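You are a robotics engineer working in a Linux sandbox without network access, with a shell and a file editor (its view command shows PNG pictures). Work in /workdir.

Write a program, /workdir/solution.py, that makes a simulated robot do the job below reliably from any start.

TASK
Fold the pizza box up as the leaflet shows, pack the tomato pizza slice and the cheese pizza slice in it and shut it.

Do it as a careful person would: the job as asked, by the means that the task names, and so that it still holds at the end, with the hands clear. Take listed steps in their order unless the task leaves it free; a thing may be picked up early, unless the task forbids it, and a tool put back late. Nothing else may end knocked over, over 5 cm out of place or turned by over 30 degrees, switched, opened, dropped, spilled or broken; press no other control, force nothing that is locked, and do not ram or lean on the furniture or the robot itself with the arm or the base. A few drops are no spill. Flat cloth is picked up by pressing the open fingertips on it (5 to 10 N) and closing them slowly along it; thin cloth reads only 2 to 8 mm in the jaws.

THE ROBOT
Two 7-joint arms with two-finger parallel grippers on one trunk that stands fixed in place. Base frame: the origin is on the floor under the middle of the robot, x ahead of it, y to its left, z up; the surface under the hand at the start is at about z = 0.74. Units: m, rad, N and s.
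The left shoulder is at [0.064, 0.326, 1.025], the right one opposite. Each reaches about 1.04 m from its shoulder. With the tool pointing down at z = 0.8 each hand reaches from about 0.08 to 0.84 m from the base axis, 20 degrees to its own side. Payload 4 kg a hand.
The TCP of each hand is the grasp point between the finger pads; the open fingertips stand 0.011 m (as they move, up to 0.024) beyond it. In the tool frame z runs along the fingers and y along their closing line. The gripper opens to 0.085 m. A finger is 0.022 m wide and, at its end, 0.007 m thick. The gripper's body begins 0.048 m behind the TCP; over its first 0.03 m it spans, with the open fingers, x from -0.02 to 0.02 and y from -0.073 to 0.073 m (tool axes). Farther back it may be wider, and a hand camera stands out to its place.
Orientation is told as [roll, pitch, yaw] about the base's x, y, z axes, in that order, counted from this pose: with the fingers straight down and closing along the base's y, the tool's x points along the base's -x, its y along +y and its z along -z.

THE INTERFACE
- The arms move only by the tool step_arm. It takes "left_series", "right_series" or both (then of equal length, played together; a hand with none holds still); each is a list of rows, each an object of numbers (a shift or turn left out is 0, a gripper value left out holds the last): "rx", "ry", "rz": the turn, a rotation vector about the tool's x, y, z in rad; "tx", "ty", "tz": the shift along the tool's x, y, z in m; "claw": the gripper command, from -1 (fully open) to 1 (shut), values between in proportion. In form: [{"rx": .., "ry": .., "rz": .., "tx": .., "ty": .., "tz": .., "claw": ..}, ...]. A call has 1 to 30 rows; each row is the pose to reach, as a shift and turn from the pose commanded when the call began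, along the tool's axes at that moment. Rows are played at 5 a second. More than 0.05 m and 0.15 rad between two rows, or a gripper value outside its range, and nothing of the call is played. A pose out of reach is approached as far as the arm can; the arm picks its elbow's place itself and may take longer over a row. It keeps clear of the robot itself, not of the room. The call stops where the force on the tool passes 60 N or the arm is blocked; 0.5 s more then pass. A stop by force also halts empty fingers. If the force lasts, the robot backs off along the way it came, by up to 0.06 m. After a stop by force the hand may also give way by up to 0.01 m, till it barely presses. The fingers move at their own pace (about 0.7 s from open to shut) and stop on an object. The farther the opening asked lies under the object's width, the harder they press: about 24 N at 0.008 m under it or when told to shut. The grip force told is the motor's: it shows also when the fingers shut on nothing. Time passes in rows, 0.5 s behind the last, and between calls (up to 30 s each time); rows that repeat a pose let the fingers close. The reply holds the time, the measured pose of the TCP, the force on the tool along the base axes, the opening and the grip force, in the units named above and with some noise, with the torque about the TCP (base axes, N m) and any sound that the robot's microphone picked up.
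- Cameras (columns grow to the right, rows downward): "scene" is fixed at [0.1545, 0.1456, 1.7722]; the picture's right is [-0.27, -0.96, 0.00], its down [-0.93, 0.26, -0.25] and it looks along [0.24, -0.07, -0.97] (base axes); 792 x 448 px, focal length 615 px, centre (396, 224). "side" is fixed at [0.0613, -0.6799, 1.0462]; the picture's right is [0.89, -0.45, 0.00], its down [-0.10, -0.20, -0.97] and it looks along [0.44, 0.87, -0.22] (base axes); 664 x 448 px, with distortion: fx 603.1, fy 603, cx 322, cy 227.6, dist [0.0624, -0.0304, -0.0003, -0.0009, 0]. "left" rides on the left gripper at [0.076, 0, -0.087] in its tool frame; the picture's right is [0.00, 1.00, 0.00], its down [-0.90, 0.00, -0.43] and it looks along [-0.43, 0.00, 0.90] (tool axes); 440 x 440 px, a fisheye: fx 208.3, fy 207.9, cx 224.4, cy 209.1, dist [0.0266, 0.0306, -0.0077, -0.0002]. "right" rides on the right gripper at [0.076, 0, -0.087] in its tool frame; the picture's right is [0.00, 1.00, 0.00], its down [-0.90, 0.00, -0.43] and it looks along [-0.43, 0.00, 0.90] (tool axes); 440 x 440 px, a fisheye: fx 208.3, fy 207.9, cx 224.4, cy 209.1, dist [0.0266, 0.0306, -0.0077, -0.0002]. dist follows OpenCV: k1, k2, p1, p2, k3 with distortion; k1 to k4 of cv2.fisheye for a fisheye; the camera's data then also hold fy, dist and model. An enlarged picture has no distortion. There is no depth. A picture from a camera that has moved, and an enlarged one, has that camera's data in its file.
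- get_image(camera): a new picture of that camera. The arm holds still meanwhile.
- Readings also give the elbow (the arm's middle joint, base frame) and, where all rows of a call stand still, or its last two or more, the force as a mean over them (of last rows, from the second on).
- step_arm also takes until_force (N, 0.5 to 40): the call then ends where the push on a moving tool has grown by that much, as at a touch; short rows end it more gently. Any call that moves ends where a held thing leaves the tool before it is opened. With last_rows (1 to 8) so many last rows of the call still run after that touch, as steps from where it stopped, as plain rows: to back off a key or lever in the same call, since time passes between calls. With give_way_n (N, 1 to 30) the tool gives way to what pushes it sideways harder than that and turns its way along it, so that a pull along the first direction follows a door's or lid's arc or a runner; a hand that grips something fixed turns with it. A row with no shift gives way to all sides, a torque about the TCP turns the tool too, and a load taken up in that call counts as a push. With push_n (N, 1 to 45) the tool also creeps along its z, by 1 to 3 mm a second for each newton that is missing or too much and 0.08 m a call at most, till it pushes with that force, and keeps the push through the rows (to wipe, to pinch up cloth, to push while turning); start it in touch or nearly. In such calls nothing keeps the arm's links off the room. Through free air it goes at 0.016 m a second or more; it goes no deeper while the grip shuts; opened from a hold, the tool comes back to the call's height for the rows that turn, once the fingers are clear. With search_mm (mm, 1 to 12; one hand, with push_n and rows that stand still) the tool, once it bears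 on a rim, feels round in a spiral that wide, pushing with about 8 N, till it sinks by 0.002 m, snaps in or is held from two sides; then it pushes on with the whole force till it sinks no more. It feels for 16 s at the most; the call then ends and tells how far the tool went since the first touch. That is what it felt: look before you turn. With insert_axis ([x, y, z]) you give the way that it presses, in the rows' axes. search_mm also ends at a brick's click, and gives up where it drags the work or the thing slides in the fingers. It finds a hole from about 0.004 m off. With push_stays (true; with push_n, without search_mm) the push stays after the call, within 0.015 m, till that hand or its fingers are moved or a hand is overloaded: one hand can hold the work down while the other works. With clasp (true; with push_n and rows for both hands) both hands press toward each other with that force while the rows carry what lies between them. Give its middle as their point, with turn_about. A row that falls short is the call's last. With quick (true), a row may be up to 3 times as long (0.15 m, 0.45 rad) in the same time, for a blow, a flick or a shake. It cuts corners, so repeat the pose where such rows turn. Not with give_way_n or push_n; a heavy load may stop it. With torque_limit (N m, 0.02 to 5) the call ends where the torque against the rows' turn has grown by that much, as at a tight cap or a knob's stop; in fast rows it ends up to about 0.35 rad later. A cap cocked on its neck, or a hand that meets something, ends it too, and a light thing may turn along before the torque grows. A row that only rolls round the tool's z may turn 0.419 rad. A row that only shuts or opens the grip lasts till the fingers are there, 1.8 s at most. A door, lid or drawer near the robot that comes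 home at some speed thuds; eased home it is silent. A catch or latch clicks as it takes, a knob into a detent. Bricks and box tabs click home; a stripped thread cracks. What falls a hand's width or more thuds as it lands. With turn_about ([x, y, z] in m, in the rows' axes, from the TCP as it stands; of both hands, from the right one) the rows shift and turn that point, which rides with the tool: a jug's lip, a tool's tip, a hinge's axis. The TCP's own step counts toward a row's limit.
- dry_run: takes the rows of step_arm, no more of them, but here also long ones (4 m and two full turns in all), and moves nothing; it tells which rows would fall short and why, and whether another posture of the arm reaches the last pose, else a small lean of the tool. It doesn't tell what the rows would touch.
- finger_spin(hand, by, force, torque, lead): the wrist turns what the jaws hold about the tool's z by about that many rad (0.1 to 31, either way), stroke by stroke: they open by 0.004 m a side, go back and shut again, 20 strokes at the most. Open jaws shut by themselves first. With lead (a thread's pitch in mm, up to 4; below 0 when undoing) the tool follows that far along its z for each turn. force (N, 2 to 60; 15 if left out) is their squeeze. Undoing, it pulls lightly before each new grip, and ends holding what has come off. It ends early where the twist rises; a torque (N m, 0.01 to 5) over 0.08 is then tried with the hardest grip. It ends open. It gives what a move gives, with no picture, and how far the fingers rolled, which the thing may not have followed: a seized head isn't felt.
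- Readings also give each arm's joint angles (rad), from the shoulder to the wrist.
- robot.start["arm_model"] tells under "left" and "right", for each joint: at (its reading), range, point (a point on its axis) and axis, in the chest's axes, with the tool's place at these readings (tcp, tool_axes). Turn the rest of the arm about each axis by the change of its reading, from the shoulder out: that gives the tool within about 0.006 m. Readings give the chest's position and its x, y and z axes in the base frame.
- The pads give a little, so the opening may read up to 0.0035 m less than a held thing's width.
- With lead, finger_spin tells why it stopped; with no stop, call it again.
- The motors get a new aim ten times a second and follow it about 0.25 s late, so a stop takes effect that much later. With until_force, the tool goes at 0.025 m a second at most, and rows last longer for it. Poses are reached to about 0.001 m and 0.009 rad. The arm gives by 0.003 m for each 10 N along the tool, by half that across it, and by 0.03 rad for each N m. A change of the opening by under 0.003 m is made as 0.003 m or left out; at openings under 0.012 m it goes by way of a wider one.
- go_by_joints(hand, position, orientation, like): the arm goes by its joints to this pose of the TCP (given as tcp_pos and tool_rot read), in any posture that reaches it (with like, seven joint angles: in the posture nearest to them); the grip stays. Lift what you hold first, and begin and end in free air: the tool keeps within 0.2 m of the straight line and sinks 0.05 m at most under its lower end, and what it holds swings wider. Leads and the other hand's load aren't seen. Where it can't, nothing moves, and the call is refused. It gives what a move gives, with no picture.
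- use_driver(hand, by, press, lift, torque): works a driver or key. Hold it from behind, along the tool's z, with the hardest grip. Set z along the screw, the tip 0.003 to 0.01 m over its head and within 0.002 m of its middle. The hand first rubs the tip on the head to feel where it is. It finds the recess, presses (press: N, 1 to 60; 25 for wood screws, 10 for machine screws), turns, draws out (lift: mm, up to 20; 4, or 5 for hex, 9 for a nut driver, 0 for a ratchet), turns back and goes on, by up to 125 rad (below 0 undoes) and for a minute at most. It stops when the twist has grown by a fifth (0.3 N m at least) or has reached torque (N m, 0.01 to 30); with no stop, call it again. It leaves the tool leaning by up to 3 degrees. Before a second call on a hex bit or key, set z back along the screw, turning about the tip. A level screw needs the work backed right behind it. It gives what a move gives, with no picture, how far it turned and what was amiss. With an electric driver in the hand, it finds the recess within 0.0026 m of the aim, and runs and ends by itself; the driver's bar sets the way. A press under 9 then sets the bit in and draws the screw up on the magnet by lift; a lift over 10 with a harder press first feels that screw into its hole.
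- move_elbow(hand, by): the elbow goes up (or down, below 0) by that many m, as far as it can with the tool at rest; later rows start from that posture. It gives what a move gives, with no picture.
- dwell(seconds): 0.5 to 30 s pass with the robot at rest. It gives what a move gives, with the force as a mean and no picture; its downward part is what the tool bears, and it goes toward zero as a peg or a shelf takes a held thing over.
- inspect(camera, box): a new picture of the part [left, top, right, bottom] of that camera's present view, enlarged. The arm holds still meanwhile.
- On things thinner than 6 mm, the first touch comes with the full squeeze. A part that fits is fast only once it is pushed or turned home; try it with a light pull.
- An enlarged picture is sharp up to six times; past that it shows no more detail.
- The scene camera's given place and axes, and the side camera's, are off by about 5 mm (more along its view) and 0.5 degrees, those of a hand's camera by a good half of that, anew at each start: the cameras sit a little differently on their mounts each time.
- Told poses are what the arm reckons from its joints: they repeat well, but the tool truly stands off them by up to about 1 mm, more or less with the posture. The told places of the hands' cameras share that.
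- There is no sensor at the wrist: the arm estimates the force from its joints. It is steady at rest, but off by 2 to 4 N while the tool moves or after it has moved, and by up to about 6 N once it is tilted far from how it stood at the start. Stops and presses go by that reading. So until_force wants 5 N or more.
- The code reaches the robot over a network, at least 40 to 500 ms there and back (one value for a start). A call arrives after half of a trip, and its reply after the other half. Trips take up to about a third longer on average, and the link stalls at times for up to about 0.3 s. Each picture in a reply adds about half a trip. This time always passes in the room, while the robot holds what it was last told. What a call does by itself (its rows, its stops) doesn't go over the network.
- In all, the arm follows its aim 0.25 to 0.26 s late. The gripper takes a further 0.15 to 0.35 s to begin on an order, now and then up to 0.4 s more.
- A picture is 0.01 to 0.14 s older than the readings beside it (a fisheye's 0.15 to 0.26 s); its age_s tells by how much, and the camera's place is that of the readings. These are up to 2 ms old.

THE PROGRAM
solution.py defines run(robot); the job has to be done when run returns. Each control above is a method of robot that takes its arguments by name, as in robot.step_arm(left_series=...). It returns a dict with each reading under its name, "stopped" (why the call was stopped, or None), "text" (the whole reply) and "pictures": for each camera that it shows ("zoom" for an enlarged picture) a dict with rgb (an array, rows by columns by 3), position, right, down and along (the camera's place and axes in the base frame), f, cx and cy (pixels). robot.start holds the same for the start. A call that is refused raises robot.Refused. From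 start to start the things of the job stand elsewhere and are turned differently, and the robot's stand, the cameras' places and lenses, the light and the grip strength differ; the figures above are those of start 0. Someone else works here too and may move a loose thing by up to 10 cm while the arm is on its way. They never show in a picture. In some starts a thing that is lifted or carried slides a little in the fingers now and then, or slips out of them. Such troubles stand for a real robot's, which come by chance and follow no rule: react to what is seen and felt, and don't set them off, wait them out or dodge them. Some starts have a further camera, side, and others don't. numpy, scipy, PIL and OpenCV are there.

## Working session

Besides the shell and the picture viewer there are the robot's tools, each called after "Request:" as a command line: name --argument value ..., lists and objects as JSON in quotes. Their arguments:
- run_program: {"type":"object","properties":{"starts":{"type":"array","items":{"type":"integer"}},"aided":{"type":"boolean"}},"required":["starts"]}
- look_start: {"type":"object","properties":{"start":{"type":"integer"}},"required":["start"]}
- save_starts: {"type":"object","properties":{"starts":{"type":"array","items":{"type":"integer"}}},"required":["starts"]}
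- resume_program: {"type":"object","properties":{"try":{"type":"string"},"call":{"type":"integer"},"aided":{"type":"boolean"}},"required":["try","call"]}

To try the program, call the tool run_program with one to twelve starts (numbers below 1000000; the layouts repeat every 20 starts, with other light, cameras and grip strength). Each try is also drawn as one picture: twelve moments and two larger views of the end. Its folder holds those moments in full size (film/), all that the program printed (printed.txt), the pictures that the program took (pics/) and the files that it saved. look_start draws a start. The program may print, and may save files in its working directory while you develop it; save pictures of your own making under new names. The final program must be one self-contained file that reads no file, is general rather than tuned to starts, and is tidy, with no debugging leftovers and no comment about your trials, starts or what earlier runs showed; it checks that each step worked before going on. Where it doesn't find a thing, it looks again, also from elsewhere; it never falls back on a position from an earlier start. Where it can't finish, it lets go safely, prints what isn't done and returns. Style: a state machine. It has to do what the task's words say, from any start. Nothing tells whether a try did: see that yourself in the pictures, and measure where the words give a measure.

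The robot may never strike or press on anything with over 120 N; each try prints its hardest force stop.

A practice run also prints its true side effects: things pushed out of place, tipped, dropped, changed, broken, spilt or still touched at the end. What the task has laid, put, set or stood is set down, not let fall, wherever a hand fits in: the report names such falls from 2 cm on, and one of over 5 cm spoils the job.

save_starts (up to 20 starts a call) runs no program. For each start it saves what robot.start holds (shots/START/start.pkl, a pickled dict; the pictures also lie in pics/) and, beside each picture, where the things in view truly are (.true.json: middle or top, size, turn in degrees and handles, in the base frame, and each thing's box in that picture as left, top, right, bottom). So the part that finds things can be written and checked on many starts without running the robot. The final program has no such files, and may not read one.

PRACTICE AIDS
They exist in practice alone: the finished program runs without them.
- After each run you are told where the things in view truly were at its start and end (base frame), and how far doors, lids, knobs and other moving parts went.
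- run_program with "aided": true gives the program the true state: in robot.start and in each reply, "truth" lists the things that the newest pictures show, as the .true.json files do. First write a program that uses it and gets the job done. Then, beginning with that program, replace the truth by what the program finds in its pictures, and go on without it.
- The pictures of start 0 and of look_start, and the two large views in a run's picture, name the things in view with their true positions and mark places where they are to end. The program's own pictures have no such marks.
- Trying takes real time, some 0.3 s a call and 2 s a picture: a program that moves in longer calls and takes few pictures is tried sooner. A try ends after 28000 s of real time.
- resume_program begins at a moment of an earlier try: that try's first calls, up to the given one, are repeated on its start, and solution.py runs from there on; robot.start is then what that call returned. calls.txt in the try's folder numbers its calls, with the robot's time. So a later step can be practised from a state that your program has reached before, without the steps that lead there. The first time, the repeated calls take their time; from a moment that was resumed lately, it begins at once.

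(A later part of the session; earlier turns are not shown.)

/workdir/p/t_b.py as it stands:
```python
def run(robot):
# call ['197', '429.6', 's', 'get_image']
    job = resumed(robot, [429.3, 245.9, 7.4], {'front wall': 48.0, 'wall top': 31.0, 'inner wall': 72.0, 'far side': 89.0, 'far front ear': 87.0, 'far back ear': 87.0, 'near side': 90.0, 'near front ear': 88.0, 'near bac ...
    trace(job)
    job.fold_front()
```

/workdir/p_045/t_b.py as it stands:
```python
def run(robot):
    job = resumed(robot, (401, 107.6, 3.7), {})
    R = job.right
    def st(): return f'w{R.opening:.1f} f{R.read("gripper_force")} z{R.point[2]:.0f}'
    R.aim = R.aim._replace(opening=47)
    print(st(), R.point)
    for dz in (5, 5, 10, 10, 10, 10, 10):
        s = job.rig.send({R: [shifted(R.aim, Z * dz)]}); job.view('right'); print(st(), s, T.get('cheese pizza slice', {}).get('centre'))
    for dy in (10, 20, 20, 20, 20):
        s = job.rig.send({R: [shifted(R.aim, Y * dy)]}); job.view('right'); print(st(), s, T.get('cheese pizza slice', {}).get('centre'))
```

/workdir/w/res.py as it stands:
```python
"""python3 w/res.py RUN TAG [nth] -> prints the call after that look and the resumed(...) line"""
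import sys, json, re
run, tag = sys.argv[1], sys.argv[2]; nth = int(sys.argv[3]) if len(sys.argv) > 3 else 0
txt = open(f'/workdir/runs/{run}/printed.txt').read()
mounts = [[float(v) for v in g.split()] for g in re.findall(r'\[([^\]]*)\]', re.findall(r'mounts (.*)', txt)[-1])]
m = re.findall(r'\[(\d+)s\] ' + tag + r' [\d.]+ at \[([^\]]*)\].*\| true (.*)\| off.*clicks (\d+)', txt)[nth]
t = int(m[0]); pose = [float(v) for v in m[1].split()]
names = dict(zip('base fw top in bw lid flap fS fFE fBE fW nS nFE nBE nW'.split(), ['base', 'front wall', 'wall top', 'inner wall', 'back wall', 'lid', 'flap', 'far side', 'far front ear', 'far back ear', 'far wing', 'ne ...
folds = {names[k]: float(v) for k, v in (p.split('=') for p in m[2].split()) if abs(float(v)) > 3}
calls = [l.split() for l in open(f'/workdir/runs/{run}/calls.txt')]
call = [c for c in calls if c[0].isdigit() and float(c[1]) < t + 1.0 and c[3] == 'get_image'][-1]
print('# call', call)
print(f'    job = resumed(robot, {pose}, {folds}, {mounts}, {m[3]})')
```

View /workdir/runs/062_start29/film.png

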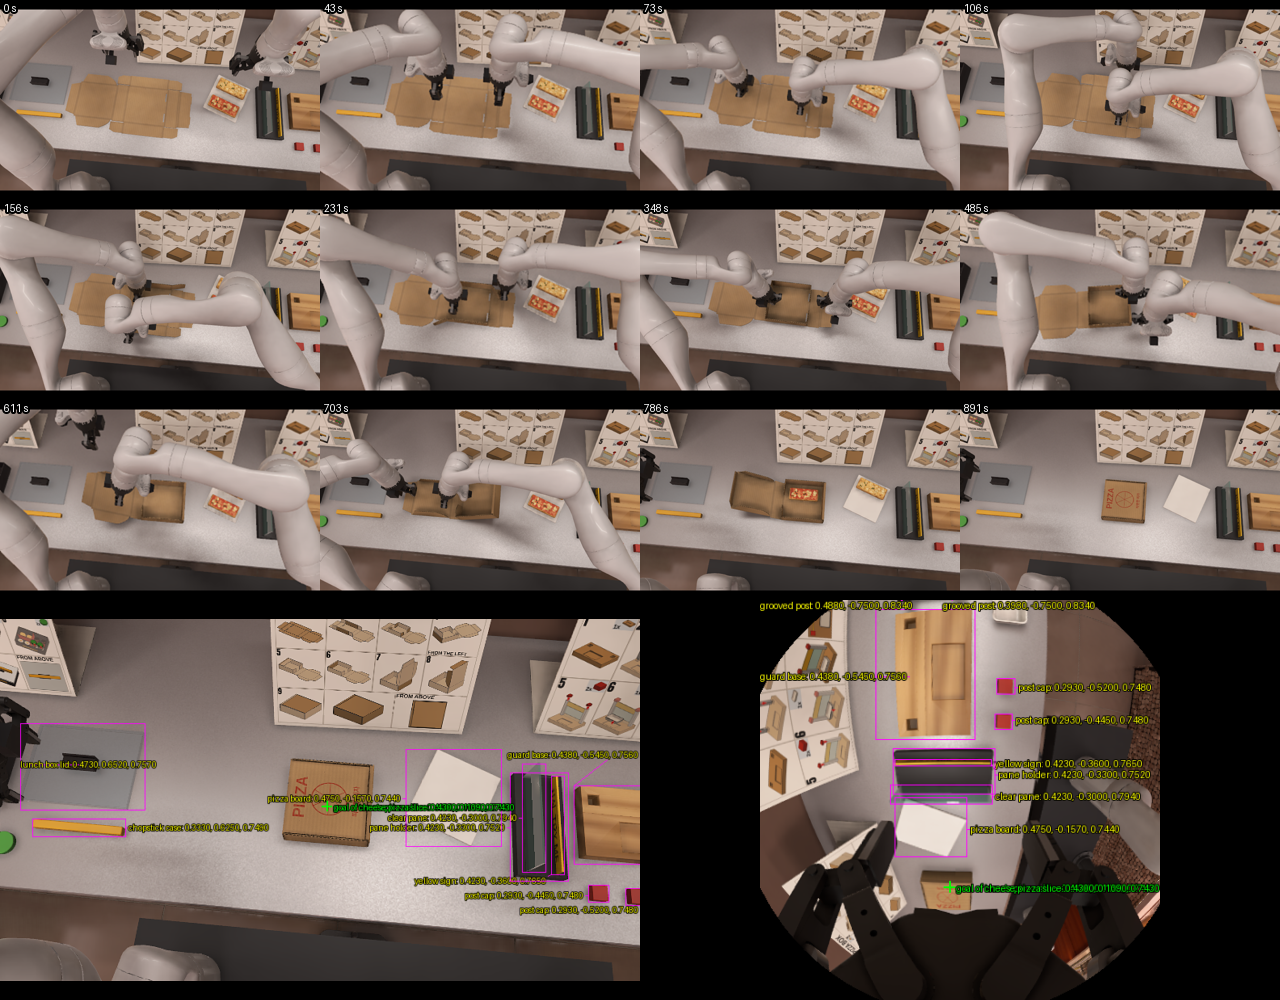

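```bash
cd /workdir; cat runs/062_start29/printed.txt | cut -c1-220; sed -n 1,24p runs/062_start28/moves.txt | cut -c1-260; cat w/tb.sh; cat mk.sh
```

```text
[44s] FIND 0.97 at [410.3 184.   -1.1] err [-0.7 -0.  -0.1] | true  | off  clicks 0
   mounts [-1.   0.2 -2.9 -0.4  0.1 -0.8  1.2 -2.2  0. ] [ 4.  -0.2  1.8  0.1  0.3 -0.4 -1.2  2.2 -0. ] [-1.   1.6  4.9 -0.1 -0.1 -0.3 -0.   0.  -0. ]
   glance 0.50 [-0.1  0.7 -0.1] true-est [0.7 0.  0.1]
   press left depth 5.3 F [-4.2  1.6 13.9] give [0.5 0.1 5.5]
   glance 0.59 [-0.3  0.2 -0. ] true-est [0.7 0.  0.1]
   press right depth 5.3 F [-2.2 -3.2 10.4] give [-0.4 -0.   5.3]
[86s] PLACE 0.96 at [414.6 167.9  -1.7] err [-0.4 -0.1  0.3] | true  | off  clicks 0
   best [410. 160.  -4.] 0.1 now 0.2
   glance 0.55 [ 0.1 -0.1 -0.1] true-est [ 0.4  0.1 -0.3]
   press right depth 17.0 F [ -5.2 -10.6  30.3] give [ 0.5  0.4 16.8]
   lift left 9.9/16N 6.8/9N box [-0.7  2. ] fS=17
[135s] FAR_SIDE 0.95 at [413.3 170.3  -1.5] err [-0.7  0.3  0.5] | true fS=88 fFE=-15 fBE=-15 | off  clicks 0
   glance 0.64 [ 0.4  0.5 -0.1] true-est [ 0.7 -0.3 -0.5]
   press left depth 13.8 F [-6.9  2.4 31.6] give [ 0.4 -0.4 14. ]
   lift right 10.9/12N 9.7/12N box [ 0.7 -0.3] nS=19
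[185s] NEAR_SIDE 0.97 at [414.1 169.8  -1.3] err [-0.9  0.8  0.7] | true fS=88 fFE=-15 fBE=-15 nS=91 nFE=-27 nBE=-27 | off  clicks 0
   glance 0.61 [1.5 0.4 0. ] true-est [ 0.9 -0.8 -0.7]
   press left depth 8.8 F [-3.6  1.1 20.1] give [0.5 0.2 8.5]
[255s] FRONT_EARS 0.99 at [413.7 169.8  -2. ] err [-1.3  0.8 -0. ] | true fS=88 fFE=88 fBE=-15 nS=89 nFE=87 nBE=-27 | off  clicks 0
   ears [np.int64(88), np.int64(-18), np.int64(86), np.int64(-28)]
   glance 0.48 [0.6 0.9 0. ] true-est [ 1.3 -0.8  0. ]
   press right depth 13.6 F [-2.8 -8.  22.2] give [ 0.8  0.5 12.7]
[326s] BACK_EARS 0.99 at [413.4 171.6  -1.7] err [-1.6  0.6  0.3] | true fS=88 fFE=87 fBE=89 nS=88 nFE=87 nBE=89 | off  clicks 0
   ears [np.int64(88), np.int64(88), np.int64(86), np.int64(88)]
   glance 0.84 [ 0.5  0.2 -0. ] true-est [ 1.6 -0.6 -0.3]
   press left depth 13.9 F [-5.6  5.2 32.1] give [-0.1 -0.  13.4]
   lift right 12.1/19N 9.5/17N box [1.5 0.4] in=12
[417s] FRONT 1.00 at [408.1 164.1   3.6] err [-0.9  0.1  0.6] | true fw=52 top=40 in=80 fS=88 fFE=88 fBE=89 nS=90 nFE=88 nBE=88 | off top=6 in=-10 clicks 0
   glance 0.81 [0.5 0.1 0.1] true-est [ 0.9 -0.1 -0.6]
   press left depth 12.7 F [-5.4  3.3 32.4] give [ 1.  -0.3 12.2]
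   heard FRONT click, click
[491s] FRONT 1.00 at [401.4 169.5   9. ] err [-0.6  0.5  0. ] | true fw=90 top=78 in=101 fS=89 fFE=90 fBE=88 nS=90 nFE=90 nBE=88 | off top=17 in=-9 clicks 2
   glance 0.85 [-0.6  1.9  0.1] true-est [ 0.6 -0.5 -0. ]
[523s] PLACE 0.99 at [429.6 112.9   0.2] err [-1.4  0.9  0.2] | true fw=90 top=75 in=104 fS=89 fFE=90 fBE=88 nS=90 nFE=90 nBE=88 | off top=15 in=-14 clicks 2
   best [430. 115.   0.] 0.0 now 0.0
   glance 0.86 [0.1 1.6 0.2] true-est [ 1.4 -0.9 -0.2]
[558s] BACK 0.88 at [429.2 111.2   0.5] err [-0.8  1.2  0.5] | true fw=90 top=72 in=106 bw=32 lid=-1 fS=89 fFE=90 fBE=88 nS=91 nFE=90 nBE=88 | off top=18 in=-16 clicks 2
[558s] BACK 0.87 at [429.4 110.7   0.6] err [-0.6  0.7  0.6] | true base=2 fw=90 top=72 in=106 bw=32 lid=-1 fS=90 fFE=90 fBE=88 nS=91 nFE=90 nBE=88 | off top=18 in=-16 clicks 2
   glance 0.64 [ 1.8 -0.7  0.2] true-est [ 0.8 -1.2 -0.5]
   press right depth 19.5 F [-4.7 -9.7 27.3] give [ 0.7  2.1 21.7]
   lift left 11.1/16N 8.1/11N box [-0.1 11.8] top=72 fW=18
[617s] FAR_WING 0.86 at [428.3 112.1   0.5] err [-0.7  1.1  0.5] | true fw=90 top=72 in=106 bw=29 lid=-1 fS=89 fFE=90 fBE=88 fW=100 nS=91 nFE=90 nBE=88 | off top=18 in=-16 clicks 2
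[617s] FAR_WING 0.86 at [428.4 112.    0.5] err [-0.6  1.   0.5] | true base=1 fw=90 top=72 in=106 bw=29 lid=-1 fS=90 fFE=90 fBE=88 fW=100 nS=92 nFE=90 nBE=88 | off top=18 in=-16 clicks 2
   glance 0.60 [-1.2 -1.5 -0.3] true-est [ 0.6 -1.  -0.5]
   press left depth 10.0 F [-7.6 -0.1 33.7] give [ 1.  -0.9 12.7]
   lift right 9.8/13N 9.5/10N box [ 0.7 11. ] top=72 in=106 nW=15
[678s] NEAR_WING 0.83 at [428.5 112.6   0.4] err [-0.5  1.6  0.4] | true fw=90 top=72 in=106 bw=29 lid=-1 fS=89 fFE=90 fBE=88 fW=100 nS=91 nFE=90 nBE=88 nW=100 | off top=18 in=-16 clicks 2
[678s] NEAR_WING 0.81 at [428.6 112.3   0.4] err [-0.4  1.3  0.4] | true base=1 fw=90 top=72 in=106 bw=29 lid=-1 fS=90 fFE=90 fBE=88 fW=100 nS=91 nFE=90 nBE=88 nW=100 | off fw=3 top=18 in=-16 clicks 2
   glance 0.52 [-0.1 -0.1 -0.4] true-est [ 0.5 -1.6 -0.4]
   press right depth 20.0 F [ -6.1 -10.1  27.8] give [ 0.5  1.9 22.4]
   lift left 12.6/20N 8.7/14N box [ 0.6 10.4] top=72 in=106 flap=19
[740s] FLAP 0.80 at [428.9 114.1   0.4] err [-1.1  2.1  0.4] | true fw=90 top=72 in=106 bw=28 lid=-1 flap=66 fS=89 fFE=90 fBE=88 fW=100 nS=90 nFE=90 nBE=88 nW=100 | off fw=-3 top=18 in=-16 flap=36 clicks 2
[740s] FLAP 0.78 at [429.  112.6   0.4] err [-1.   0.6  0.4] | true base=1 fw=90 top=72 in=106 bw=28 lid=-1 flap=66 fS=90 fFE=90 fBE=88 fW=100 nS=91 nFE=90 nBE=88 nW=100 | off top=18 in=-16 flap=-159 clicks 2
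   loose [(array([ 435.5, -139.5]), -23, 0.86), (array([ 516.5, -172.5]), -23, 0.82)] [('t', [0.434, -0.14, 0.757], -23.0, 0), ('c', [0.515, -0.174, 0.757], -23.0, 0)]
   loose [(array([ 433., -139.]), -23, 0.95), (array([ 514., -172.]), -23, 0.86)] [('t', [0.434, -0.14, 0.757], -23.0, 0), ('c', [0.515, -0.174, 0.757], -23.0, 0)]
   loose [(array([ 433.5, -137. ]), -23, 0.92), (array([ 516., -173.]), -23, 0.67)] [('t', [0.434, -0.14, 0.757], -23.0, 0), ('c', [0.515, -0.174, 0.757], -23.0, 0)]
   grasp 46.800000000000004 2.4
   glance 0.69 [-0.5  2.9 -0. ] true-est [ 1.1 -2.1 -0.4]
[780s] PACK 0.80 at [428.7 114.4   0.5] err [-1.3  2.4  0.5] | true fw=90 top=72 in=106 bw=28 lid=-1 flap=66 fS=89 fFE=90 fBE=88 fW=100 nS=91 nFE=90 nBE=88 nW=100 | off top=18 in=-16 flap=36 clicks 2
[780s] PACK 0.80 at [428.8 114.    0.5] err [-1.2  2.   0.5] | true fw=90 top=72 in=106 bw=28 lid=-1 flap=66 fS=89 fFE=90 fBE=88 fW=100 nS=91 nFE=90 nBE=88 nW=100 | off top=18 in=-16 flap=36 clicks 2
   packed [(array([33. ,  4.2]), 1, 0.46)] [('t', array([35.3, -1.7, 12. ]), 0.0, 0), ('c', array([  84. , -289.1,   17. ]), -23.0, 0)]
   loose [(array([ 516.5, -172.5]), -23, 0.81)] [('t', [0.464, 0.113, 0.752], 0.0, 0), ('c', [0.515, -0.174, 0.757], -23.0, 0)]
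   loose [(array([ 514. , -173.5]), -23, 0.93)] [('t', [0.464, 0.113, 0.752], 0.0, 0), ('c', [0.515, -0.174, 0.757], -23.0, 0)]
   loose [(array([ 514.5, -171.5]), -23, 0.92)] [('t', [0.464, 0.113, 0.752], 0.0, 0), ('c', [0.515, -0.174, 0.757], -23.0, 0)]
   grasp 46.5 2.4
   glance 0.71 [0.6 2.2 0.1] true-est [ 1.3 -2.4 -0.5]
[820s] PACK 0.80 at [429.  113.4   0.4] err [-1.   1.4  0.4] | true fw=90 top=72 in=106 bw=28 lid=-1 flap=66 fS=89 fFE=90 fBE=88 fW=100 nS=91 nFE=90 nBE=88 nW=100 | off top=18 in=-16 flap=35 clicks 2
[820s] PACK 0.78 at [429.  112.1   0.4] err [-1.   0.1  0.4] | true base=1 fw=90 top=72 in=106 bw=28 lid=-1 flap=66 fS=89 fFE=90 fBE=88 fW=100 nS=91 nFE=90 nBE=88 nW=100 | off top=18 in=-16 flap=36 clicks 2
   packed [(array([-36. ,   4.8]), 1, 0.78), (array([33. ,  4.2]), 1, 0.55)] [('t', array([35. , -0.7, 12. ]), 0.0, 0), ('c', array([-35. ,   0.9,  12. ]), 0.0, 0)]
   glance 0.63 [-0.4  0.3 -0.8] true-est [ 1.  -1.4 -0.4]
   press right depth 5.0 F [-2.8 -6.4 21.8] give [ 0.8  1.1 10. ]
[876s] SHUT 1.00 at [428.9 108.4   0.4] err [-1.1  0.4  0.4] | true fw=90 top=72 in=106 bw=90 lid=91 flap=90 fS=90 fFE=90 fBE=90 fW=100 nS=92 nFE=90 nBE=90 nW=100 | off top=18 in=-16 lid=-5 fW=-10 nW=-10 clicks 2
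The box is folded, packed and shut.
1.2 FIND rise:664 lr L [70.7 240.4 333.1] w85 g[0.2 -0.3 0. ] F[0. -1. 0.] R [103.6 -292.5 333.5] w85 g[-0.8 -0.3 0.4] F[-1. -0. -0.]  
28.4 FIND park:673 lr L [-80. 410. 320.5] w85 g[0. 0. 0.5] F[1. -1. 1.] R [-39.6 -550.1 319.9] w85 g[0.4 -0.1 -0.1] F[0. 2. 1.]  
32.5 FIND calibrate:716 lr L [-12.4 179.5 199.8] w85 g[0.1 0.3 -0.2] F[-0. -1. 1.] R [-36.7 -79.6 199.7] w85 g[0. 0.2 -0.3] F[-1. -0. 1.]  
36.1 FIND calibrate:716 lr L [35.2 43.7 200.2] w85 g[0.2 -0.4 0.2] F[-0. -0. 1.] R [-108.4 -204.1 200. ] w85 g[0.1 -0.5 0. ] F[-1. 2. 2.]  
39.6 FIND calibrate:716 lr L [-33.6 -50.3 200.1] w85 g[0.3 -0.4 0.1] F[1. 0. 2.] R [-51.9 -249.3 200.2] w85 g[0.6 -0.3 0.2] F[-2. 2. 1.]  
43.3 FIND calibrate:716 lr L [-54.4 53.1 199.4] w85 g[0.1 0.6 -0.6] F[0. -2. 1.] R [10.9 -214.6 199.5] w85 g[-0.1 0.2 -0.5] F[-1. 0. -1.]  
47.0 FIND calibrate:716 lr L [-27.3 20.5 200.2] w85 g[0.2 0.7 0.2] F[-1. -0. 1.] R [-46.1 -179.2 200.1] w85 g[-0.1 0.1 0.1] F[2. 1. 1.]  
48.6 FIND rise:664 lr L [-25.8 30.8 213.2] w85 g[0.3 -0.1 0.1] F[-1. -0. 1.] R [-43.9 -168.2 213.8] w85 g[-0.2 0. 0.7] F[-1. 0. -0.]  
50.0 FIND hover:687 lr L [-0.2 99.8 199.5] w85 g[-0.2 -0.2 -0.5] F[0. -1. 1.] R [-0. -100.3 200. ] w85 g[-0. -0.2 0. ] F[-1. 0. 1.]  
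53.5 FAR_SIDE fold_side:862 lr L [109.8 100.1 129.9] w50 g[-0.2 0. -0.2] F[0. -0. 1.] R [-40.1 -49.7 130.1] w0 g[-0.1 0.2 0.1] F[-1. 1. 1.]  
54.7 FAR_SIDE hold:737 r L [109.7 100. 129.9] w50 g[-0.2 -0.1 -0.2] F[0. -1. 1.] R [-40. -50.1 75. ] w0 g[0. -0.1 0. ] F[-1. 0. -1.]  
58.0 FAR_SIDE hold:739 r L [109.7 100. 129.9] w50 g[-0.2 -0.1 -0.2] F[0. -1. 1.] R [-40.8 -49.8 9.7] w0 g[-0.8 0.2 -0.3] F[-0. 0. 3.]  
60.0 FAR_SIDE press:731 r L [109.5 99.9 130.1] w50 g[-0.4 -0.1 0. ] F[0. -1. 1.] R [-39.8 -49.8 2.4] w0 g[0.1 0.2 9.4] F[-4. -4. 16.]  
61.0 FAR_SIDE press:733 r L [109.3 99.7 130.3] w50 g[-0.6 -0.3 0.2] F[0. -1. 1.] R [-39.5 -49.4 2.2] w0 g[0.4 0.6 19.2] F[-7. -9. 31.]  
62.4 FAR_SIDE fold_up:826 l L [110.5 -50.7 77.9] w50 g[-0.1 -0.8 0.2] F[0. -1. 1.] R [-39.4 -49.3 2.2] w0 g[0.5 0.7 19.2] F[-7. -8. 30.]  
63.4 FAR_SIDE lift_edge:843 l L [109.1 -50.8 11.1] w50 g[-1.5 -0.9 0.4] F[1. -1. 1.] R [-39.4 -49.3 2.1] w0 g[0.5 0.7 19.1] F[-7. -8. 31.]  
65.8 FAR_SIDE lift_edge:845 l L [100.7 -48.7 2.9] w51 g[0. 0. 0.] F[0. -0. 1.] R [-40. -48.2 2.8] w0 g[0. 0. 0.] F[0. -0. 2.] stopped in row 8 (right hand): the force on the tool passed  
68.0 FAR_SIDE let_go:1153 lr L [101.8 -48.5 5.8] w63 g[0.8 0.2 0.1] F[-0. -0. 2.] R [-40.3 -48.1 2.7] w12 g[-0.2 0.1 0.4] F[-0. 1. 2.]  
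69.8 FAR_SIDE rise:664 lr L [100.9 -48.3 207. ] w63 g[-0.1 0.4 0.9] F[0. -1. 0.] R [-39.7 -47.9 200.2] w12 g[0.3 0.3 0.5] F[1. 1. 1.]  
70.8 FAR_SIDE rise:664 lr L [100.9 -48.5 206.1] w63 g[0. 0.2 0. ] F[0. -1. 1.] R [-39.6 -48.1 199.3] w12 g[0.4 0.1 -0.4] F[0. 2. 1.]  
72.6 FAR_SIDE hover:687 lr L [0.4 99.9 200. ] w85 g[0.4 -0.1 0. ] F[1. -1. 1.] R [0.1 -99.6 199.7] w85 g[0.1 0.4 -0.2] F[-1. 0. 1.]  
74.8 FAR_SIDE fold_side:862 lr L [110.5 100.3 129.9] w50 g[0.6 0.2 -0.2] F[1. -1. 2.] R [-39.7 -49.3 129.8] w0 g[0.2 0.7 -0.2] F[0. 0. 1.]  
76.0 FAR_SIDE hold:737 r L [110.4 100.3 130.3] w50 g[0.4 0.2 0.2] F[1. -1. 2.] R [-39.9 -49.9 74.6] w0 g[0.1 0.1 -0.4] F[0. 1. 2.]  
79.4 FAR_SIDE hold:739 r L [110.4 100.4 130.3] w50 g[0.4 0.3 0.2] F[1. -1. 2.] R [-40.1 -49.6 9.3] w0 g[-0.1 0.4 -0.7] F[-0. -0. 2.]  
#!/bin/bash
# w/tb.sh RUN TAG [nth] <<< body
cd /workdir; (echo 'def run(robot):'; python3 w/res.py "$@"; cat) > p/t_b.py; grep '# call' p/t_b.py; ./mk.sh b
#!/bin/bash
cd /workdir; cat p/1_motion.py p/2_sight.py p/3_job.py $(ls p/4_*.py 2>/dev/null) p/d_dev.py p/t_$1.py > solution.py && python3 -m py_compile solution.py
```

```bash
cd /workdir; sed -n 20,34p runs/062_start28/calls.txt | cut -c1-300; head -12 runs/062_start28/printed.txt | cut -c1-250; grep -h "press " runs/062_*/printed.txt | awk '{print $2,$4}' | sort | uniq -c | sort -k2,2 -k3,3n | awk '{printf "%s %s x%s; ", $2,$3,$1}'
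```

```text
20 47.2 s get_image
21 48.6 s step_arm
22 50.0 s step_arm
23 50.1 s get_image
24 50.2 s get_image
25 53.5 s step_arm
26 54.7 s step_arm
27 54.8 s get_image
28 58.0 s step_arm
29 60.0 s step_arm
30 61.0 s step_arm
31 62.4 s step_arm
32 63.4 s step_arm
33 65.8 s step_arm
34 65.9 s get_image
[50s] FIND 0.92 at [468.7 231.4   5. ] err [-0.3 -0.6  0. ] | true  | off  clicks 0
   mounts [ 1.8 -0.1 -3.2 -0.1  0.1  0.   0.1 -0.9  0. ] [ 0.5 -0.3 -3.6  0.3  0.2 -0.2 -0.1  1.   0. ] [-0.9  1.4 -0.1 -0.5 -0.1  0.3 -0.  -0.  -0. ]
   glance 0.54 [-0.8 -0.1  0.1] true-est [ 0.3  0.6 -0. ]
   press right depth 20.0 F [-6.4 -9.5 27.9] give [ 0.3  0.6 19.2]
   STOP FAR_SIDE stopped in row 8 (right hand): the force on the tool passed its limit 
   lift left box [-5.5  3.1] 
Trouble while folding up the far side wall: stopped in row 8 (right hand): the force on the tool passed its limit at 60 N (the readings are from after the stop); the commanded pose is now the measured one
[73s] FAR_SIDE 0.91 at [462.7 233.9   5.2] err [-0.3 -0.1  0.2] | true  | off  clicks 0
   glance 0.55 [-0.4  0.3 -0. ] true-est [ 0.3  0.1 -0.2]
   press right depth 18.0 F [-5.3 -8.9 27.1] give [-0.1  1.1 17.3]
   lift left 9.8/17N 6.6/10N box [-1.5  2.3] fS=19
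[121s] FAR_SIDE 0.94 at [460.8 235.8   5.6] err [-0.2 -1.2 -0.4] | true fS=88 fFE=-16 fBE=-16 | off  clicks 0
left 4.0 x1; left 4.2 x1; left 4.8 x3; left 5.3 x1; left 5.6 x1; left 6.1 x1; left 8.8 x1; left 10.0 x4; left 10.2 x2; left 10.3 x1; left 10.4 x1; left 10.5 x1; left 11.3 x1; left 12.3 x1; left 12.6 x1; left 12.7 x1; left 13.0 x1; left 13.1 x1; left 13.5 x1; left 13.8 x1; left 13.9 x1; left 14.0 x2; left 14.2 x1; left 14.3 x1; left 14.7 x1; left 15.2 x1; left 16.5 x1; right 5.0 x6; right 5.3 x1; right 7.6 x1; right 7.9 x1; right 8.0 x5; right 13.6 x1; right 13.8 x1; right 14.7 x4; right 15.5 x1; right 16.5 x1; right 16.8 x1; right 17.0 x1; right 18.0 x2; right 18.3 x2; right 18.9 x1; right 19.5 x2; right 19.7 x1; right 20.0 x7; 
```

```bash
cd /workdir; for s in 27 28 29 32 33 34; do echo == $s; grep -E "seat_tabs|press_front" runs/062_start$s/moves.txt | cut -c1-200 | sed -e 's/FRONT //' -e 's/seat_tabs://' -e 's/press_front:/pf/' | head -22; done
```

```text
== 27
464.2 944 l L [54.8 -82.7 79.6] w0 g[-0.2 -0.7 -0.4] F[1. -0. -2.] R [-30. -83.8 4.3] w9 g[0. -0.5 -0.3] F[-1. 2. -1.]  
465.6 945 l L [55.5 -82.4 57.1] w0 g[0.4 -0.5 1.1] F[1. -0. 4.] R [-30.2 -83.9 4. ] w9 g[-0.1 -0.6 -0.6] F[-1. 2. -1.]  
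468.1 947 r L [55.7 -82.2 57.1] w0 g[0.6 -0.3 1.1] F[1. -0. 3.] R [-30.2 -83.4 4.1] w9 g[-0. -0.1 -0.4] F[-1. 1. -1.]  
470.4 948 l L [55.5 -82.5 55.9] w0 g[0.2 -3.9 20. ] F[-2. -0. 36.] R [-30.2 -83.8 4.2] w9 g[-0.1 -0.5 -0.4] F[0. 2. -1.]  
472.9 949 r L [55.5 -81.9 53.4] w0 g[0.3 -3.3 17.5] F[-3. 0. 32.] R [-30.2 -82.1 5.1] w13 g[-0.3 -0.1 0.1] F[-1. 2. 0.]  click, click
475.2 952 l L [54.7 -82.2 99.9] w0 g[-0.4 -0.2 -0.1] F[0. -1. -2.] R [-30.2 -82.3 4.4] w12 g[-0.3 -0.2 -0.6] F[-1. 3. -0.]  
482.7 pf959 l L [54.8 -82.1 100.9] w0 g[-0.3 -0.2 0.1] F[1. -1. -2.] R [-100.2 -150.2 129.8] w50 g[-0.1 -0.2 -0.3] F[-0. 2. -0.]  
484.2 pf960 l L [-0.5 -82. 79.9] w0 g[-0.4 0. -0.1] F[1. -1. -2.] R [-100.3 -150.2 129.7] w50 g[-0.2 -0.2 -0.4] F[1. 2. 0.]  
485.6 pf961 l L [-0. -82.3 56. ] w0 g[0.1 -0.3 0. ] F[0. -0. -0.] R [-100.2 -150.2 129.8] w50 g[-0.1 -0.2 -0.3] F[1. 2. 0.]  
488.5 pf962 l L [-0.3 -83.3 50.7] w0 g[-0.4 -3.2 17.7] F[-4. 3. 34.] R [-100.7 -150.2 130. ] w50 g[-0.6 -0.2 -0.1] F[1. 2. 0.]  
490.6 pf963 l L [-0.3 -82. 100.3] w0 g[-0.2 0. 0.3] F[1. -1. -3.] R [-100.2 -150.2 129.8] w50 g[-0.1 -0.2 -0.3] F[1. 2. 1.]  
493.1 pf964 l L [30.5 98.9 159.9] w0 g[0.6 -1.1 -0.1] F[1. -0. -2.] R [-100.3 -150. 129.8] w50 g[-0.2 -0. -0.3] F[2. 1. 0.]  
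== 28
370.8 944 l L [54. -82.5 79.9] w0 g[-0.9 -0.5 -0.1] F[0. -1. 2.] R [-30.4 -82.8 4.5] w9 g[-0.4 0.4 -0.1] F[-0. 1. 1.]  
372.1 945 l L [54.9 -82.5 56.9] w0 g[-0.1 -0.5 0.9] F[-2. -2. 5.] R [-30.2 -82.7 4.5] w9 g[-0.2 0.5 -0.1] F[-0. 2. 1.]  
373.7 947 r L [54.9 -82.4 56.7] w0 g[0. -0.4 0.7] F[-2. -2. 5.] R [-30.2 -82.6 4.4] w9 g[-0.2 0.6 -0.2] F[0. 2. 1.]  
375.9 948 l L [55.3 -82.6 55.3] w0 g[0.1 -4. 19.3] F[-7. -2. 40.] R [-30.1 -82.7 4.3] w9 g[-0.1 0.5 -0.3] F[2. 2. 1.]  
377.5 949 r L [55.6 -81.8 53.4] w0 g[0.4 -3.3 17.4] F[-6. -1. 36.] R [-30.7 -82.1 5.3] w13 g[-0.7 -0. 0.3] F[0. 1. 1.]  click, click
379.6 952 l L [55.1 -82. 99.8] w0 g[0.2 -0. -0.2] F[-1. 0. 1.] R [-30.1 -82. 5. ] w13 g[-0.1 -0. 0. ] F[0. 1. 1.]  
386.7 pf959 l L [55.1 -82. 100.8] w0 g[0.2 -0. 0. ] F[-1. -1. 1.] R [-99.8 -149.9 129.7] w50 g[0.2 0.2 -0.2] F[0. 1. 1.]  
388.1 pf960 l L [-0.2 -81.9 80.2] w0 g[-0.2 0. 0.2] F[-1. -0. 1.] R [-99.9 -149.8 129.7] w50 g[0.1 0.3 -0.2] F[0. 1. 1.]  
389.3 pf961 l L [-0.4 -82.5 56. ] w0 g[-0.3 -0.5 0. ] F[-0. -0. 2.] R [-99.8 -149.9 129.7] w50 g[0.2 0.2 -0.2] F[0. 1. 2.]  
392.1 pf962 l L [-0. -82.3 50.5] w0 g[-0.1 -2.2 17.5] F[-6. 2. 39.] R [-100.3 -149.9 130. ] w50 g[-0.3 0.1 0.1] F[0. 1. 2.]  
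394.1 pf963 l L [0.4 -81.8 100.1] w0 g[0.4 0.2 0.1] F[-0. -0. 1.] R [-99.8 -149.9 129.7] w50 g[0.2 0.2 -0.2] F[0. 1. 1.]  
395.8 pf964 l L [29.2 100.1 160.3] w0 g[-0.7 0.2 0.3] F[-1. -0. 2.] R [-99.8 -149.8 129.8] w50 g[0.2 0.3 -0.1] F[1. 1. 2.]  
== 29
383.3 944 l L [55.4 -82.2 78.8] w0 g[0.5 -0.2 -1.2] F[-1. 0. 0.] R [-29.3 -82.3 5.1] w9 g[0.6 0.9 0.5] F[1. -0. -1.]  
384.5 945 l L [55.7 -81.6 57.1] w0 g[0.7 0.4 1.1] F[-0. -2. 5.] R [-29.3 -82.3 5.1] w9 g[0.6 0.9 0.5] F[1. -1. -1.]  
386.1 947 r L [55.8 -81.6 57.1] w0 g[0.7 0.4 1.1] F[-0. -2. 5.] R [-29.3 -82.3 5.1] w9 g[0.6 0.9 0.5] F[1. -1. -1.]  
388.2 948 l L [57.3 -86.7 51.1] w0 g[2.1 -7.9 15.1] F[-2. -8. 28.] R [-29.3 -82.2 5.1] w9 g[0.6 1. 0.5] F[2. 0. -1.]  
389.8 949 r L [57.3 -86.6 51. ] w0 g[2.1 -7.8 15. ] F[-2. -8. 28.] R [-29.8 -81. 5.1] w14 g[0.1 1. 0.1] F[1. -0. -1.]  
391.4 947 r L [57.4 -86.5 50.9] w0 g[2.2 -7.8 14.9] F[-2. -8. 28.] R [-29.8 -81.9 4.8] w9 g[-0. 1.3 0.2] F[1. 1. 2.]  
392.6 948 l L [57.5 -86.5 50.8] w0 g[2.2 -8.2 17.9] F[-3. -9. 34.] R [-29.7 -81.8 4.8] w9 g[0.1 1.4 0.2] F[2. 1. 2.]  
394.1 949 r L [57.5 -86.3 50.7] w0 g[2.3 -8. 17.8] F[-3. -8. 34.] R [-30.2 -80.6 5.2] w14 g[-0.3 1.4 0.1] F[-0. 2. -0.]  
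395.7 947 r L [57.6 -86. 50.5] w0 g[2.4 -7.8 17.6] F[-3. -8. 34.] R [-29.3 -81.6 5.4] w9 g[0.5 1.5 0.8] F[0. 4. 0.]  
396.9 948 l L [57.3 -87.5 49.9] w0 g[2. -9.8 20. ] F[-3. -10. 37.] R [-29.2 -81.7 5.3] w9 g[0.6 1.5 0.7] F[0. 4. 0.]  
398.5 949 r L [57.6 -87.2 49.2] w0 g[2.3 -9.5 19.3] F[-2. -10. 36.] R [-29.9 -81. 5.6] w13 g[-0.1 1. 0.5] F[1. 2. -0.]  
400.1 947 r L [57.7 -87. 49.1] w0 g[2.4 -9.3 19.2] F[-2. -10. 36.] R [-29.6 -81.2 4.8] w9 g[0.2 2. 0.2] F[2. 2. -0.]  
401.0 948 l L [57.8 -86.9 49.1] w0 g[2.5 -9.2 19.2] F[-2. -10. 35.] R [-29.6 -81.2 4.8] w9 g[0.2 2. 0.2] F[2. 2. -0.]  
402.6 949 r L [57.9 -86.4 48.7] w0 g[2.6 -8.7 18.8] F[-2. -9. 35.] R [-30. -81.4 4.9] w13 g[0. 0.6 -0.1] F[0. 0. -1.]  
404.8 952 l L [55.6 -82. 99.5] w0 g[0.6 -0. -0.5] F[1. -0. 1.] R [-29.7 -81.3 4.8] w14 g[0.3 0.7 -0.2] F[-1. 0. -0.]  
449.2 944 l L [56. -81.9 78.7] w0 g[1.1 0. -1.3] F[1. 0. -0.] R [-29.3 -82.2 5. ] w9 g[0.6 1. 0.4] F[1. 1. 0.]  
450.4 945 l L [56.2 -82.6 56.6] w0 g[1.2 -0.6 0.6] F[-1. 0. 5.] R [-29.3 -82.2 5. ] w9 g[0.6 1. 0.4] F[1. 1. 0.]  
451.9 947 r L [56.2 -82.6 56.5] w0 g[1.2 -0.6 0.5] F[-1. 0. 5.] R [-29.3 -82.2 5. ] w9 g[0.6 1. 0.4] F[1. 1. 0.]  
454.1 948 l L [57.2 -86.5 50.8] w0 g[2. -7.8 14.8] F[-2. -7. 28.] R [-29.2 -82.1 5. ] w9 g[0.6 1.1 0.4] F[3. 1. -0.]  
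455.7 949 r L [57.3 -86.5 50.5] w0 g[2.1 -7.7 14.5] F[-1. -7. 27.] R [-30.1 -80.8 5.1] w13 g[-0.1 1.1 0.1] F[-0. 1. -0.]  
457.3 947 r L [57.6 -85.8 49.3] w0 g[2.4 -7.1 13.3] F[-0. -8. 25.] R [-30.1 -80.5 5.2] w10 g[-0.3 2.6 0.6] F[-1. 1. 0.]  
458.4 948 l L [57.7 -85.8 49.3] w0 g[2.5 -7.6 16.3] F[-2. -7. 30.] R [-30. -80.5 5.2] w10 g[-0.2 2.6 0.6] F[-0. 1. 0.]  
== 32
467.8 944 l L [55.8 -83.1 79.3] w0 g[0.8 -1.1 -0.7] F[-2. 0. 0.] R [-29.8 -82.1 4.5] w9 g[0. 1.2 -0.1] F[-2. 1. 3.]  
469.1 945 l L [55.4 -82.6 56.2] w0 g[0.4 -0.5 0.2] F[-2. 0. 3.] R [-29.8 -82. 4.5] w9 g[0. 1.2 -0.1] F[-1. 1. 2.]  
470.9 947 r L [55.4 -82.4 56.2] w0 g[0.4 -0.3 0.2] F[-2. 0. 3.] R [-29.7 -82. 4.5] w9 g[0.1 1.2 -0.1] F[-1. 1. 4.]  
473.2 948 l L [56.8 -84.2 53.1] w0 g[1.5 -5.5 17.2] F[-5. -3. 30.] R [-29.6 -82.1 4.4] w9 g[0.2 1.1 -0.2] F[1. 2. 0.]  
475.0 949 r L [57. -84.3 53. ] w0 g[1.7 -5.5 17.1] F[-5. -3. 30.] R [-30.5 -80.7 4.8] w14 g[-0.5 1.2 -0.2] F[-3. 1. -0.]  
476.8 947 r L [57.2 -84.3 52.9] w0 g[1.9 -5.5 17. ] F[-5. -3. 30.] R [-30.3 -82.3 4.2] w10 g[-0.4 0.9 -0.4] F[1. 1. -1.]  
478.1 948 l L [57.3 -84.3 52.8] w0 g[1.9 -5.9 19.9] F[-5. -3. 35.] R [-30.2 -82.3 4.2] w10 g[-0.3 0.9 -0.4] F[2. 1. -1.]  
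479.9 949 r L [57.4 -84.1 52.8] w0 g[2. -5.8 19.9] F[-5. -2. 35.] R [-30.7 -81.3 4.2] w14 g[-0.8 0.6 -0.8] F[0. 1. -2.]  
481.6 947 r L [57.4 -84.4 52.9] w0 g[2. -6. 20.] F[-5. -3. 35.] R [-30.2 -82.3 4.2] w10 g[-0.3 0.9 -0.4] F[-1. 0. 2.]  
483.0 948 l L [58.1 -87.6 49. ] w0 g[2.7 -9.6 19.1] F[-2. -9. 32.] R [-30.2 -81.9 4.2] w9 g[-0.4 1.3 -0.4] F[-2. 3. 2.]  
484.7 949 r L [58.1 -87.3 48.9] w0 g[2.7 -9.3 19. ] F[-2. -8. 32.] R [-30.1 -81.1 4.4] w14 g[-0.1 0.9 -0.6] F[-1. 3. 1.]  
486.5 947 r L [58.2 -88.4 48.3] w0 g[2.8 -10.5 18.4] F[0. -11. 31.] R [-30.1 -81.7 4.1] w10 g[-0.3 1.5 -0.5] F[-0. 3. 3.]  
487.7 948 l L [58.2 -88.3 48.3] w0 g[2.8 -10.4 18.4] F[0. -11. 31.] R [-30.1 -81.9 4.1] w10 g[-0.3 1.4 -0.5] F[-0. 4. 2.]  
489.4 949 r L [58.1 -88. 48.1] w0 g[2.7 -10. 18.2] F[-0. -10. 30.] R [-29.8 -81.3 4.2] w13 g[0.1 0.6 -0.8] F[-2. 0. 1.]  
491.8 952 l L [55.9 -82.3 98.9] w0 g[0.8 -0.3 -1.1] F[-0. 0. -1.] R [-30.1 -80.6 4.5] w14 g[-0.1 1.2 -0.5] F[-1. -1. -1.]  
542.7 944 l L [55.4 -82.7 79.6] w0 g[0.3 -0.7 -0.4] F[-2. 0. 1.] R [-29.6 -83. 4.9] w9 g[0.3 0.3 0.3] F[-1. -0. 1.]  
544.8 945 l L [55.5 -82.3 56. ] w0 g[0.4 -0.3 0. ] F[-3. -1. 2.] R [-29.5 -83.2 4.9] w9 g[0.3 0.1 0.3] F[-0. 0. -0.]  
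546.6 947 r L [55.7 -82.5 55.9] w0 g[0.5 -0.4 -0.1] F[-3. -1. 2.] R [-29.4 -83.2 4.9] w9 g[0.4 0.1 0.3] F[0. -0. 0.]  
549.0 948 l L [55.7 -83.2 54.4] w0 g[0.3 -4.5 18.5] F[-8. 0. 33.] R [-29.3 -83.2 4.8] w9 g[0.4 0.1 0.2] F[2. -0. -0.]  
550.7 949 r L [55.8 -83.3 53.9] w0 g[0.4 -4.6 18. ] F[-7. -0. 32.] R [-29.9 -81.8 5.2] w13 g[0.1 0.3 0.2] F[-2. -0. -2.]  
552.5 947 r L [56.2 -83.1 53.8] w0 g[0.9 -4.4 17.9] F[-7. 0. 31.] R [-29.7 -83. 5.1] w9 g[0.2 0.2 0.5] F[2. 1. 0.]  
553.8 948 l L [56.3 -82.9 53.7] w0 g[0.9 -4.7 20.8] F[-8. -0. 36.] R [-29.7 -83. 5. ] w9 g[0.2 0.3 0.4] F[1. 1. -2.]  
== 33
435.0 944 l L [54.8 -82.4 79.9] w0 g[-0.1 -0.4 -0.1] F[1. 0. -0.] R [-29.7 -83.7 4.3] w9 g[0.2 -0.4 -0.3] F[-1. 1. -0.]  
436.2 945 l L [54.7 -82.3 56.3] w0 g[-0.3 -0.3 0.3] F[1. -0. 2.] R [-30.1 -83.7 4.2] w9 g[-0.1 -0.4 -0.4] F[-1. 2. 0.]  
437.8 947 r L [54.7 -82. 56.2] w0 g[-0.3 0. 0.2] F[1. -0. 1.] R [-30. -83.7 4.2] w9 g[0. -0.4 -0.4] F[-1. 1. -1.]  
440.0 948 l L [55.3 -81.8 55.5] w0 g[0.2 -3.1 19.5] F[-6. 0. 36.] R [-29.7 -83.8 4.1] w9 g[0.2 -0.5 -0.5] F[2. 2. -1.]  
441.6 949 r L [55.2 -81.2 52.8] w0 g[0.1 -2.5 16.8] F[-4. 0. 32.] R [-30.6 -82.3 4.7] w13 g[-0.6 -0.3 -0.3] F[1. 1. -1.]  click, click
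443.9 952 l L [54.8 -82.1 100. ] w0 g[-0.2 -0.1 0. ] F[1. -1. -1.] R [-29.9 -82.2 4.5] w13 g[0.1 -0.1 -0.5] F[1. 1. -1.]  
450.9 pf959 l L [54.8 -82.4 100.9] w0 g[-0.2 -0.4 0.1] F[1. -1. -0.] R [-100. -150.2 129.9] w50 g[0. -0.2 -0.1] F[0. -0. -1.]  
452.3 pf960 l L [-0.5 -82.3 80.3] w0 g[-0.4 -0.3 0.3] F[-1. -1. -3.] R [-100.1 -150.1 130. ] w50 g[-0.1 -0.1 0. ] F[0. -0. -0.]  
453.6 pf961 l L [-0.4 -82.1 55.7] w0 g[-0.2 -0.1 -0.3] F[1. 1. 0.] R [-99.8 -150.2 130.1] w50 g[0.1 -0.2 0.1] F[0. -0. -0.]  
456.4 pf962 l L [-0.7 -82.6 50.1] w0 g[-0.7 -2.5 17.1] F[-6. 3. 36.] R [-100.6 -150. 130.3] w50 g[-0.7 -0. 0.3] F[1. 0. -0.]  
458.4 pf963 l L [-0.1 -81.9 100.3] w0 g[0. 0.1 0.3] F[-1. -1. -1.] R [-100.1 -150. 130.1] w50 g[-0.2 0. 0.1] F[0. -0. -0.]  
460.1 pf964 l L [30. 100.4 160.1] w0 g[0.1 0.4 0.1] F[-0. 0. -0.] R [-100.1 -149.9 130.2] w50 g[-0.1 0.1 0.2] F[-0. 1. 0.]  
== 34
458.7 944 l L [55. -82. 80.1] w0 g[0.1 -0. 0.1] F[0. 0. -1.] R [-30.1 -81.8 5.3] w9 g[-0. 1.3 0.7] F[-0. 0. 1.]  
460.2 945 l L [56.1 -82.1 56.9] w0 g[1.2 -0.1 0.9] F[-1. -2. 2.] R [-30.2 -82.1 4.5] w9 g[-0. 1. 0.] F[-1. 1. -1.]  
462.2 947 r L [56.2 -81.9 56.9] w0 g[1.3 0.1 0.9] F[-1. -2. 2.] R [-30.1 -82. 4.5] w9 g[0.1 1.1 0. ] F[-1. 1. -2.]  
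464.7 948 l L [56.2 -81.8 55.8] w0 g[1. -3.2 19.8] F[-6. -0. 35.] R [-29.9 -82.1 4.3] w9 g[0.2 1. -0.3] F[2. 1. -4.]  
467.4 949 r L [56.2 -81.4 53.4] w0 g[1. -2.8 17.4] F[-5. -0. 31.] R [-30.3 -81.6 5.4] w13 g[-0.4 0.2 0.4] F[-1. 2. -0.]  click, click
470.7 952 l L [55.6 -82.3 99.2] w0 g[0.6 -0.3 -0.8] F[1. 1. -0.] R [-30. -81.3 5.2] w13 g[0. 0.4 0.2] F[-1. 2. -0.]  
479.3 pf959 l L [55.7 -82.2 99.4] w0 g[0.7 -0.3 -1.4] F[1. 1. -1.] R [-99.5 -149.9 129.3] w50 g[0.4 -0. -0.7] F[1. 2. -2.]  
481.1 pf960 l L [-0.3 -82.2 79. ] w0 g[-0.3 -0.3 -1. ] F[0. 0. -1.] R [-99.6 -149.9 129.3] w50 g[0.3 -0. -0.7] F[2. 2. -1.]  
482.9 pf961 l L [-0. -82.1 55.4] w0 g[-0. -0.2 -0.6] F[-1. 1. -1.] R [-99.5 -149.9 129.4] w50 g[0.4 -0. -0.6] F[2. 2. -1.]  
486.0 pf962 l L [0.5 -83.8 50.6] w0 g[0.4 -3.7 17.6] F[-5. 3. 33.] R [-100. -149.9 129.6] w50 g[-0.1 -0. -0.4] F[2. 2. -0.]  
488.3 pf963 l L [0.8 -82.6 99.6] w0 g[0.7 -0.6 -0.4] F[0. -0. -2.] R [-99.5 -149.9 129.4] w50 g[0.4 -0. -0.6] F[2. 2. -0.]  
490.5 pf964 l L [30. 99.8 159.1] w0 g[-0. -0.2 -0.9] F[-1. -0. -0.] R [-99.5 -149.8 129.5] w50 g[0.4 0.1 -0.5] F[2. 1. -0.]  
```

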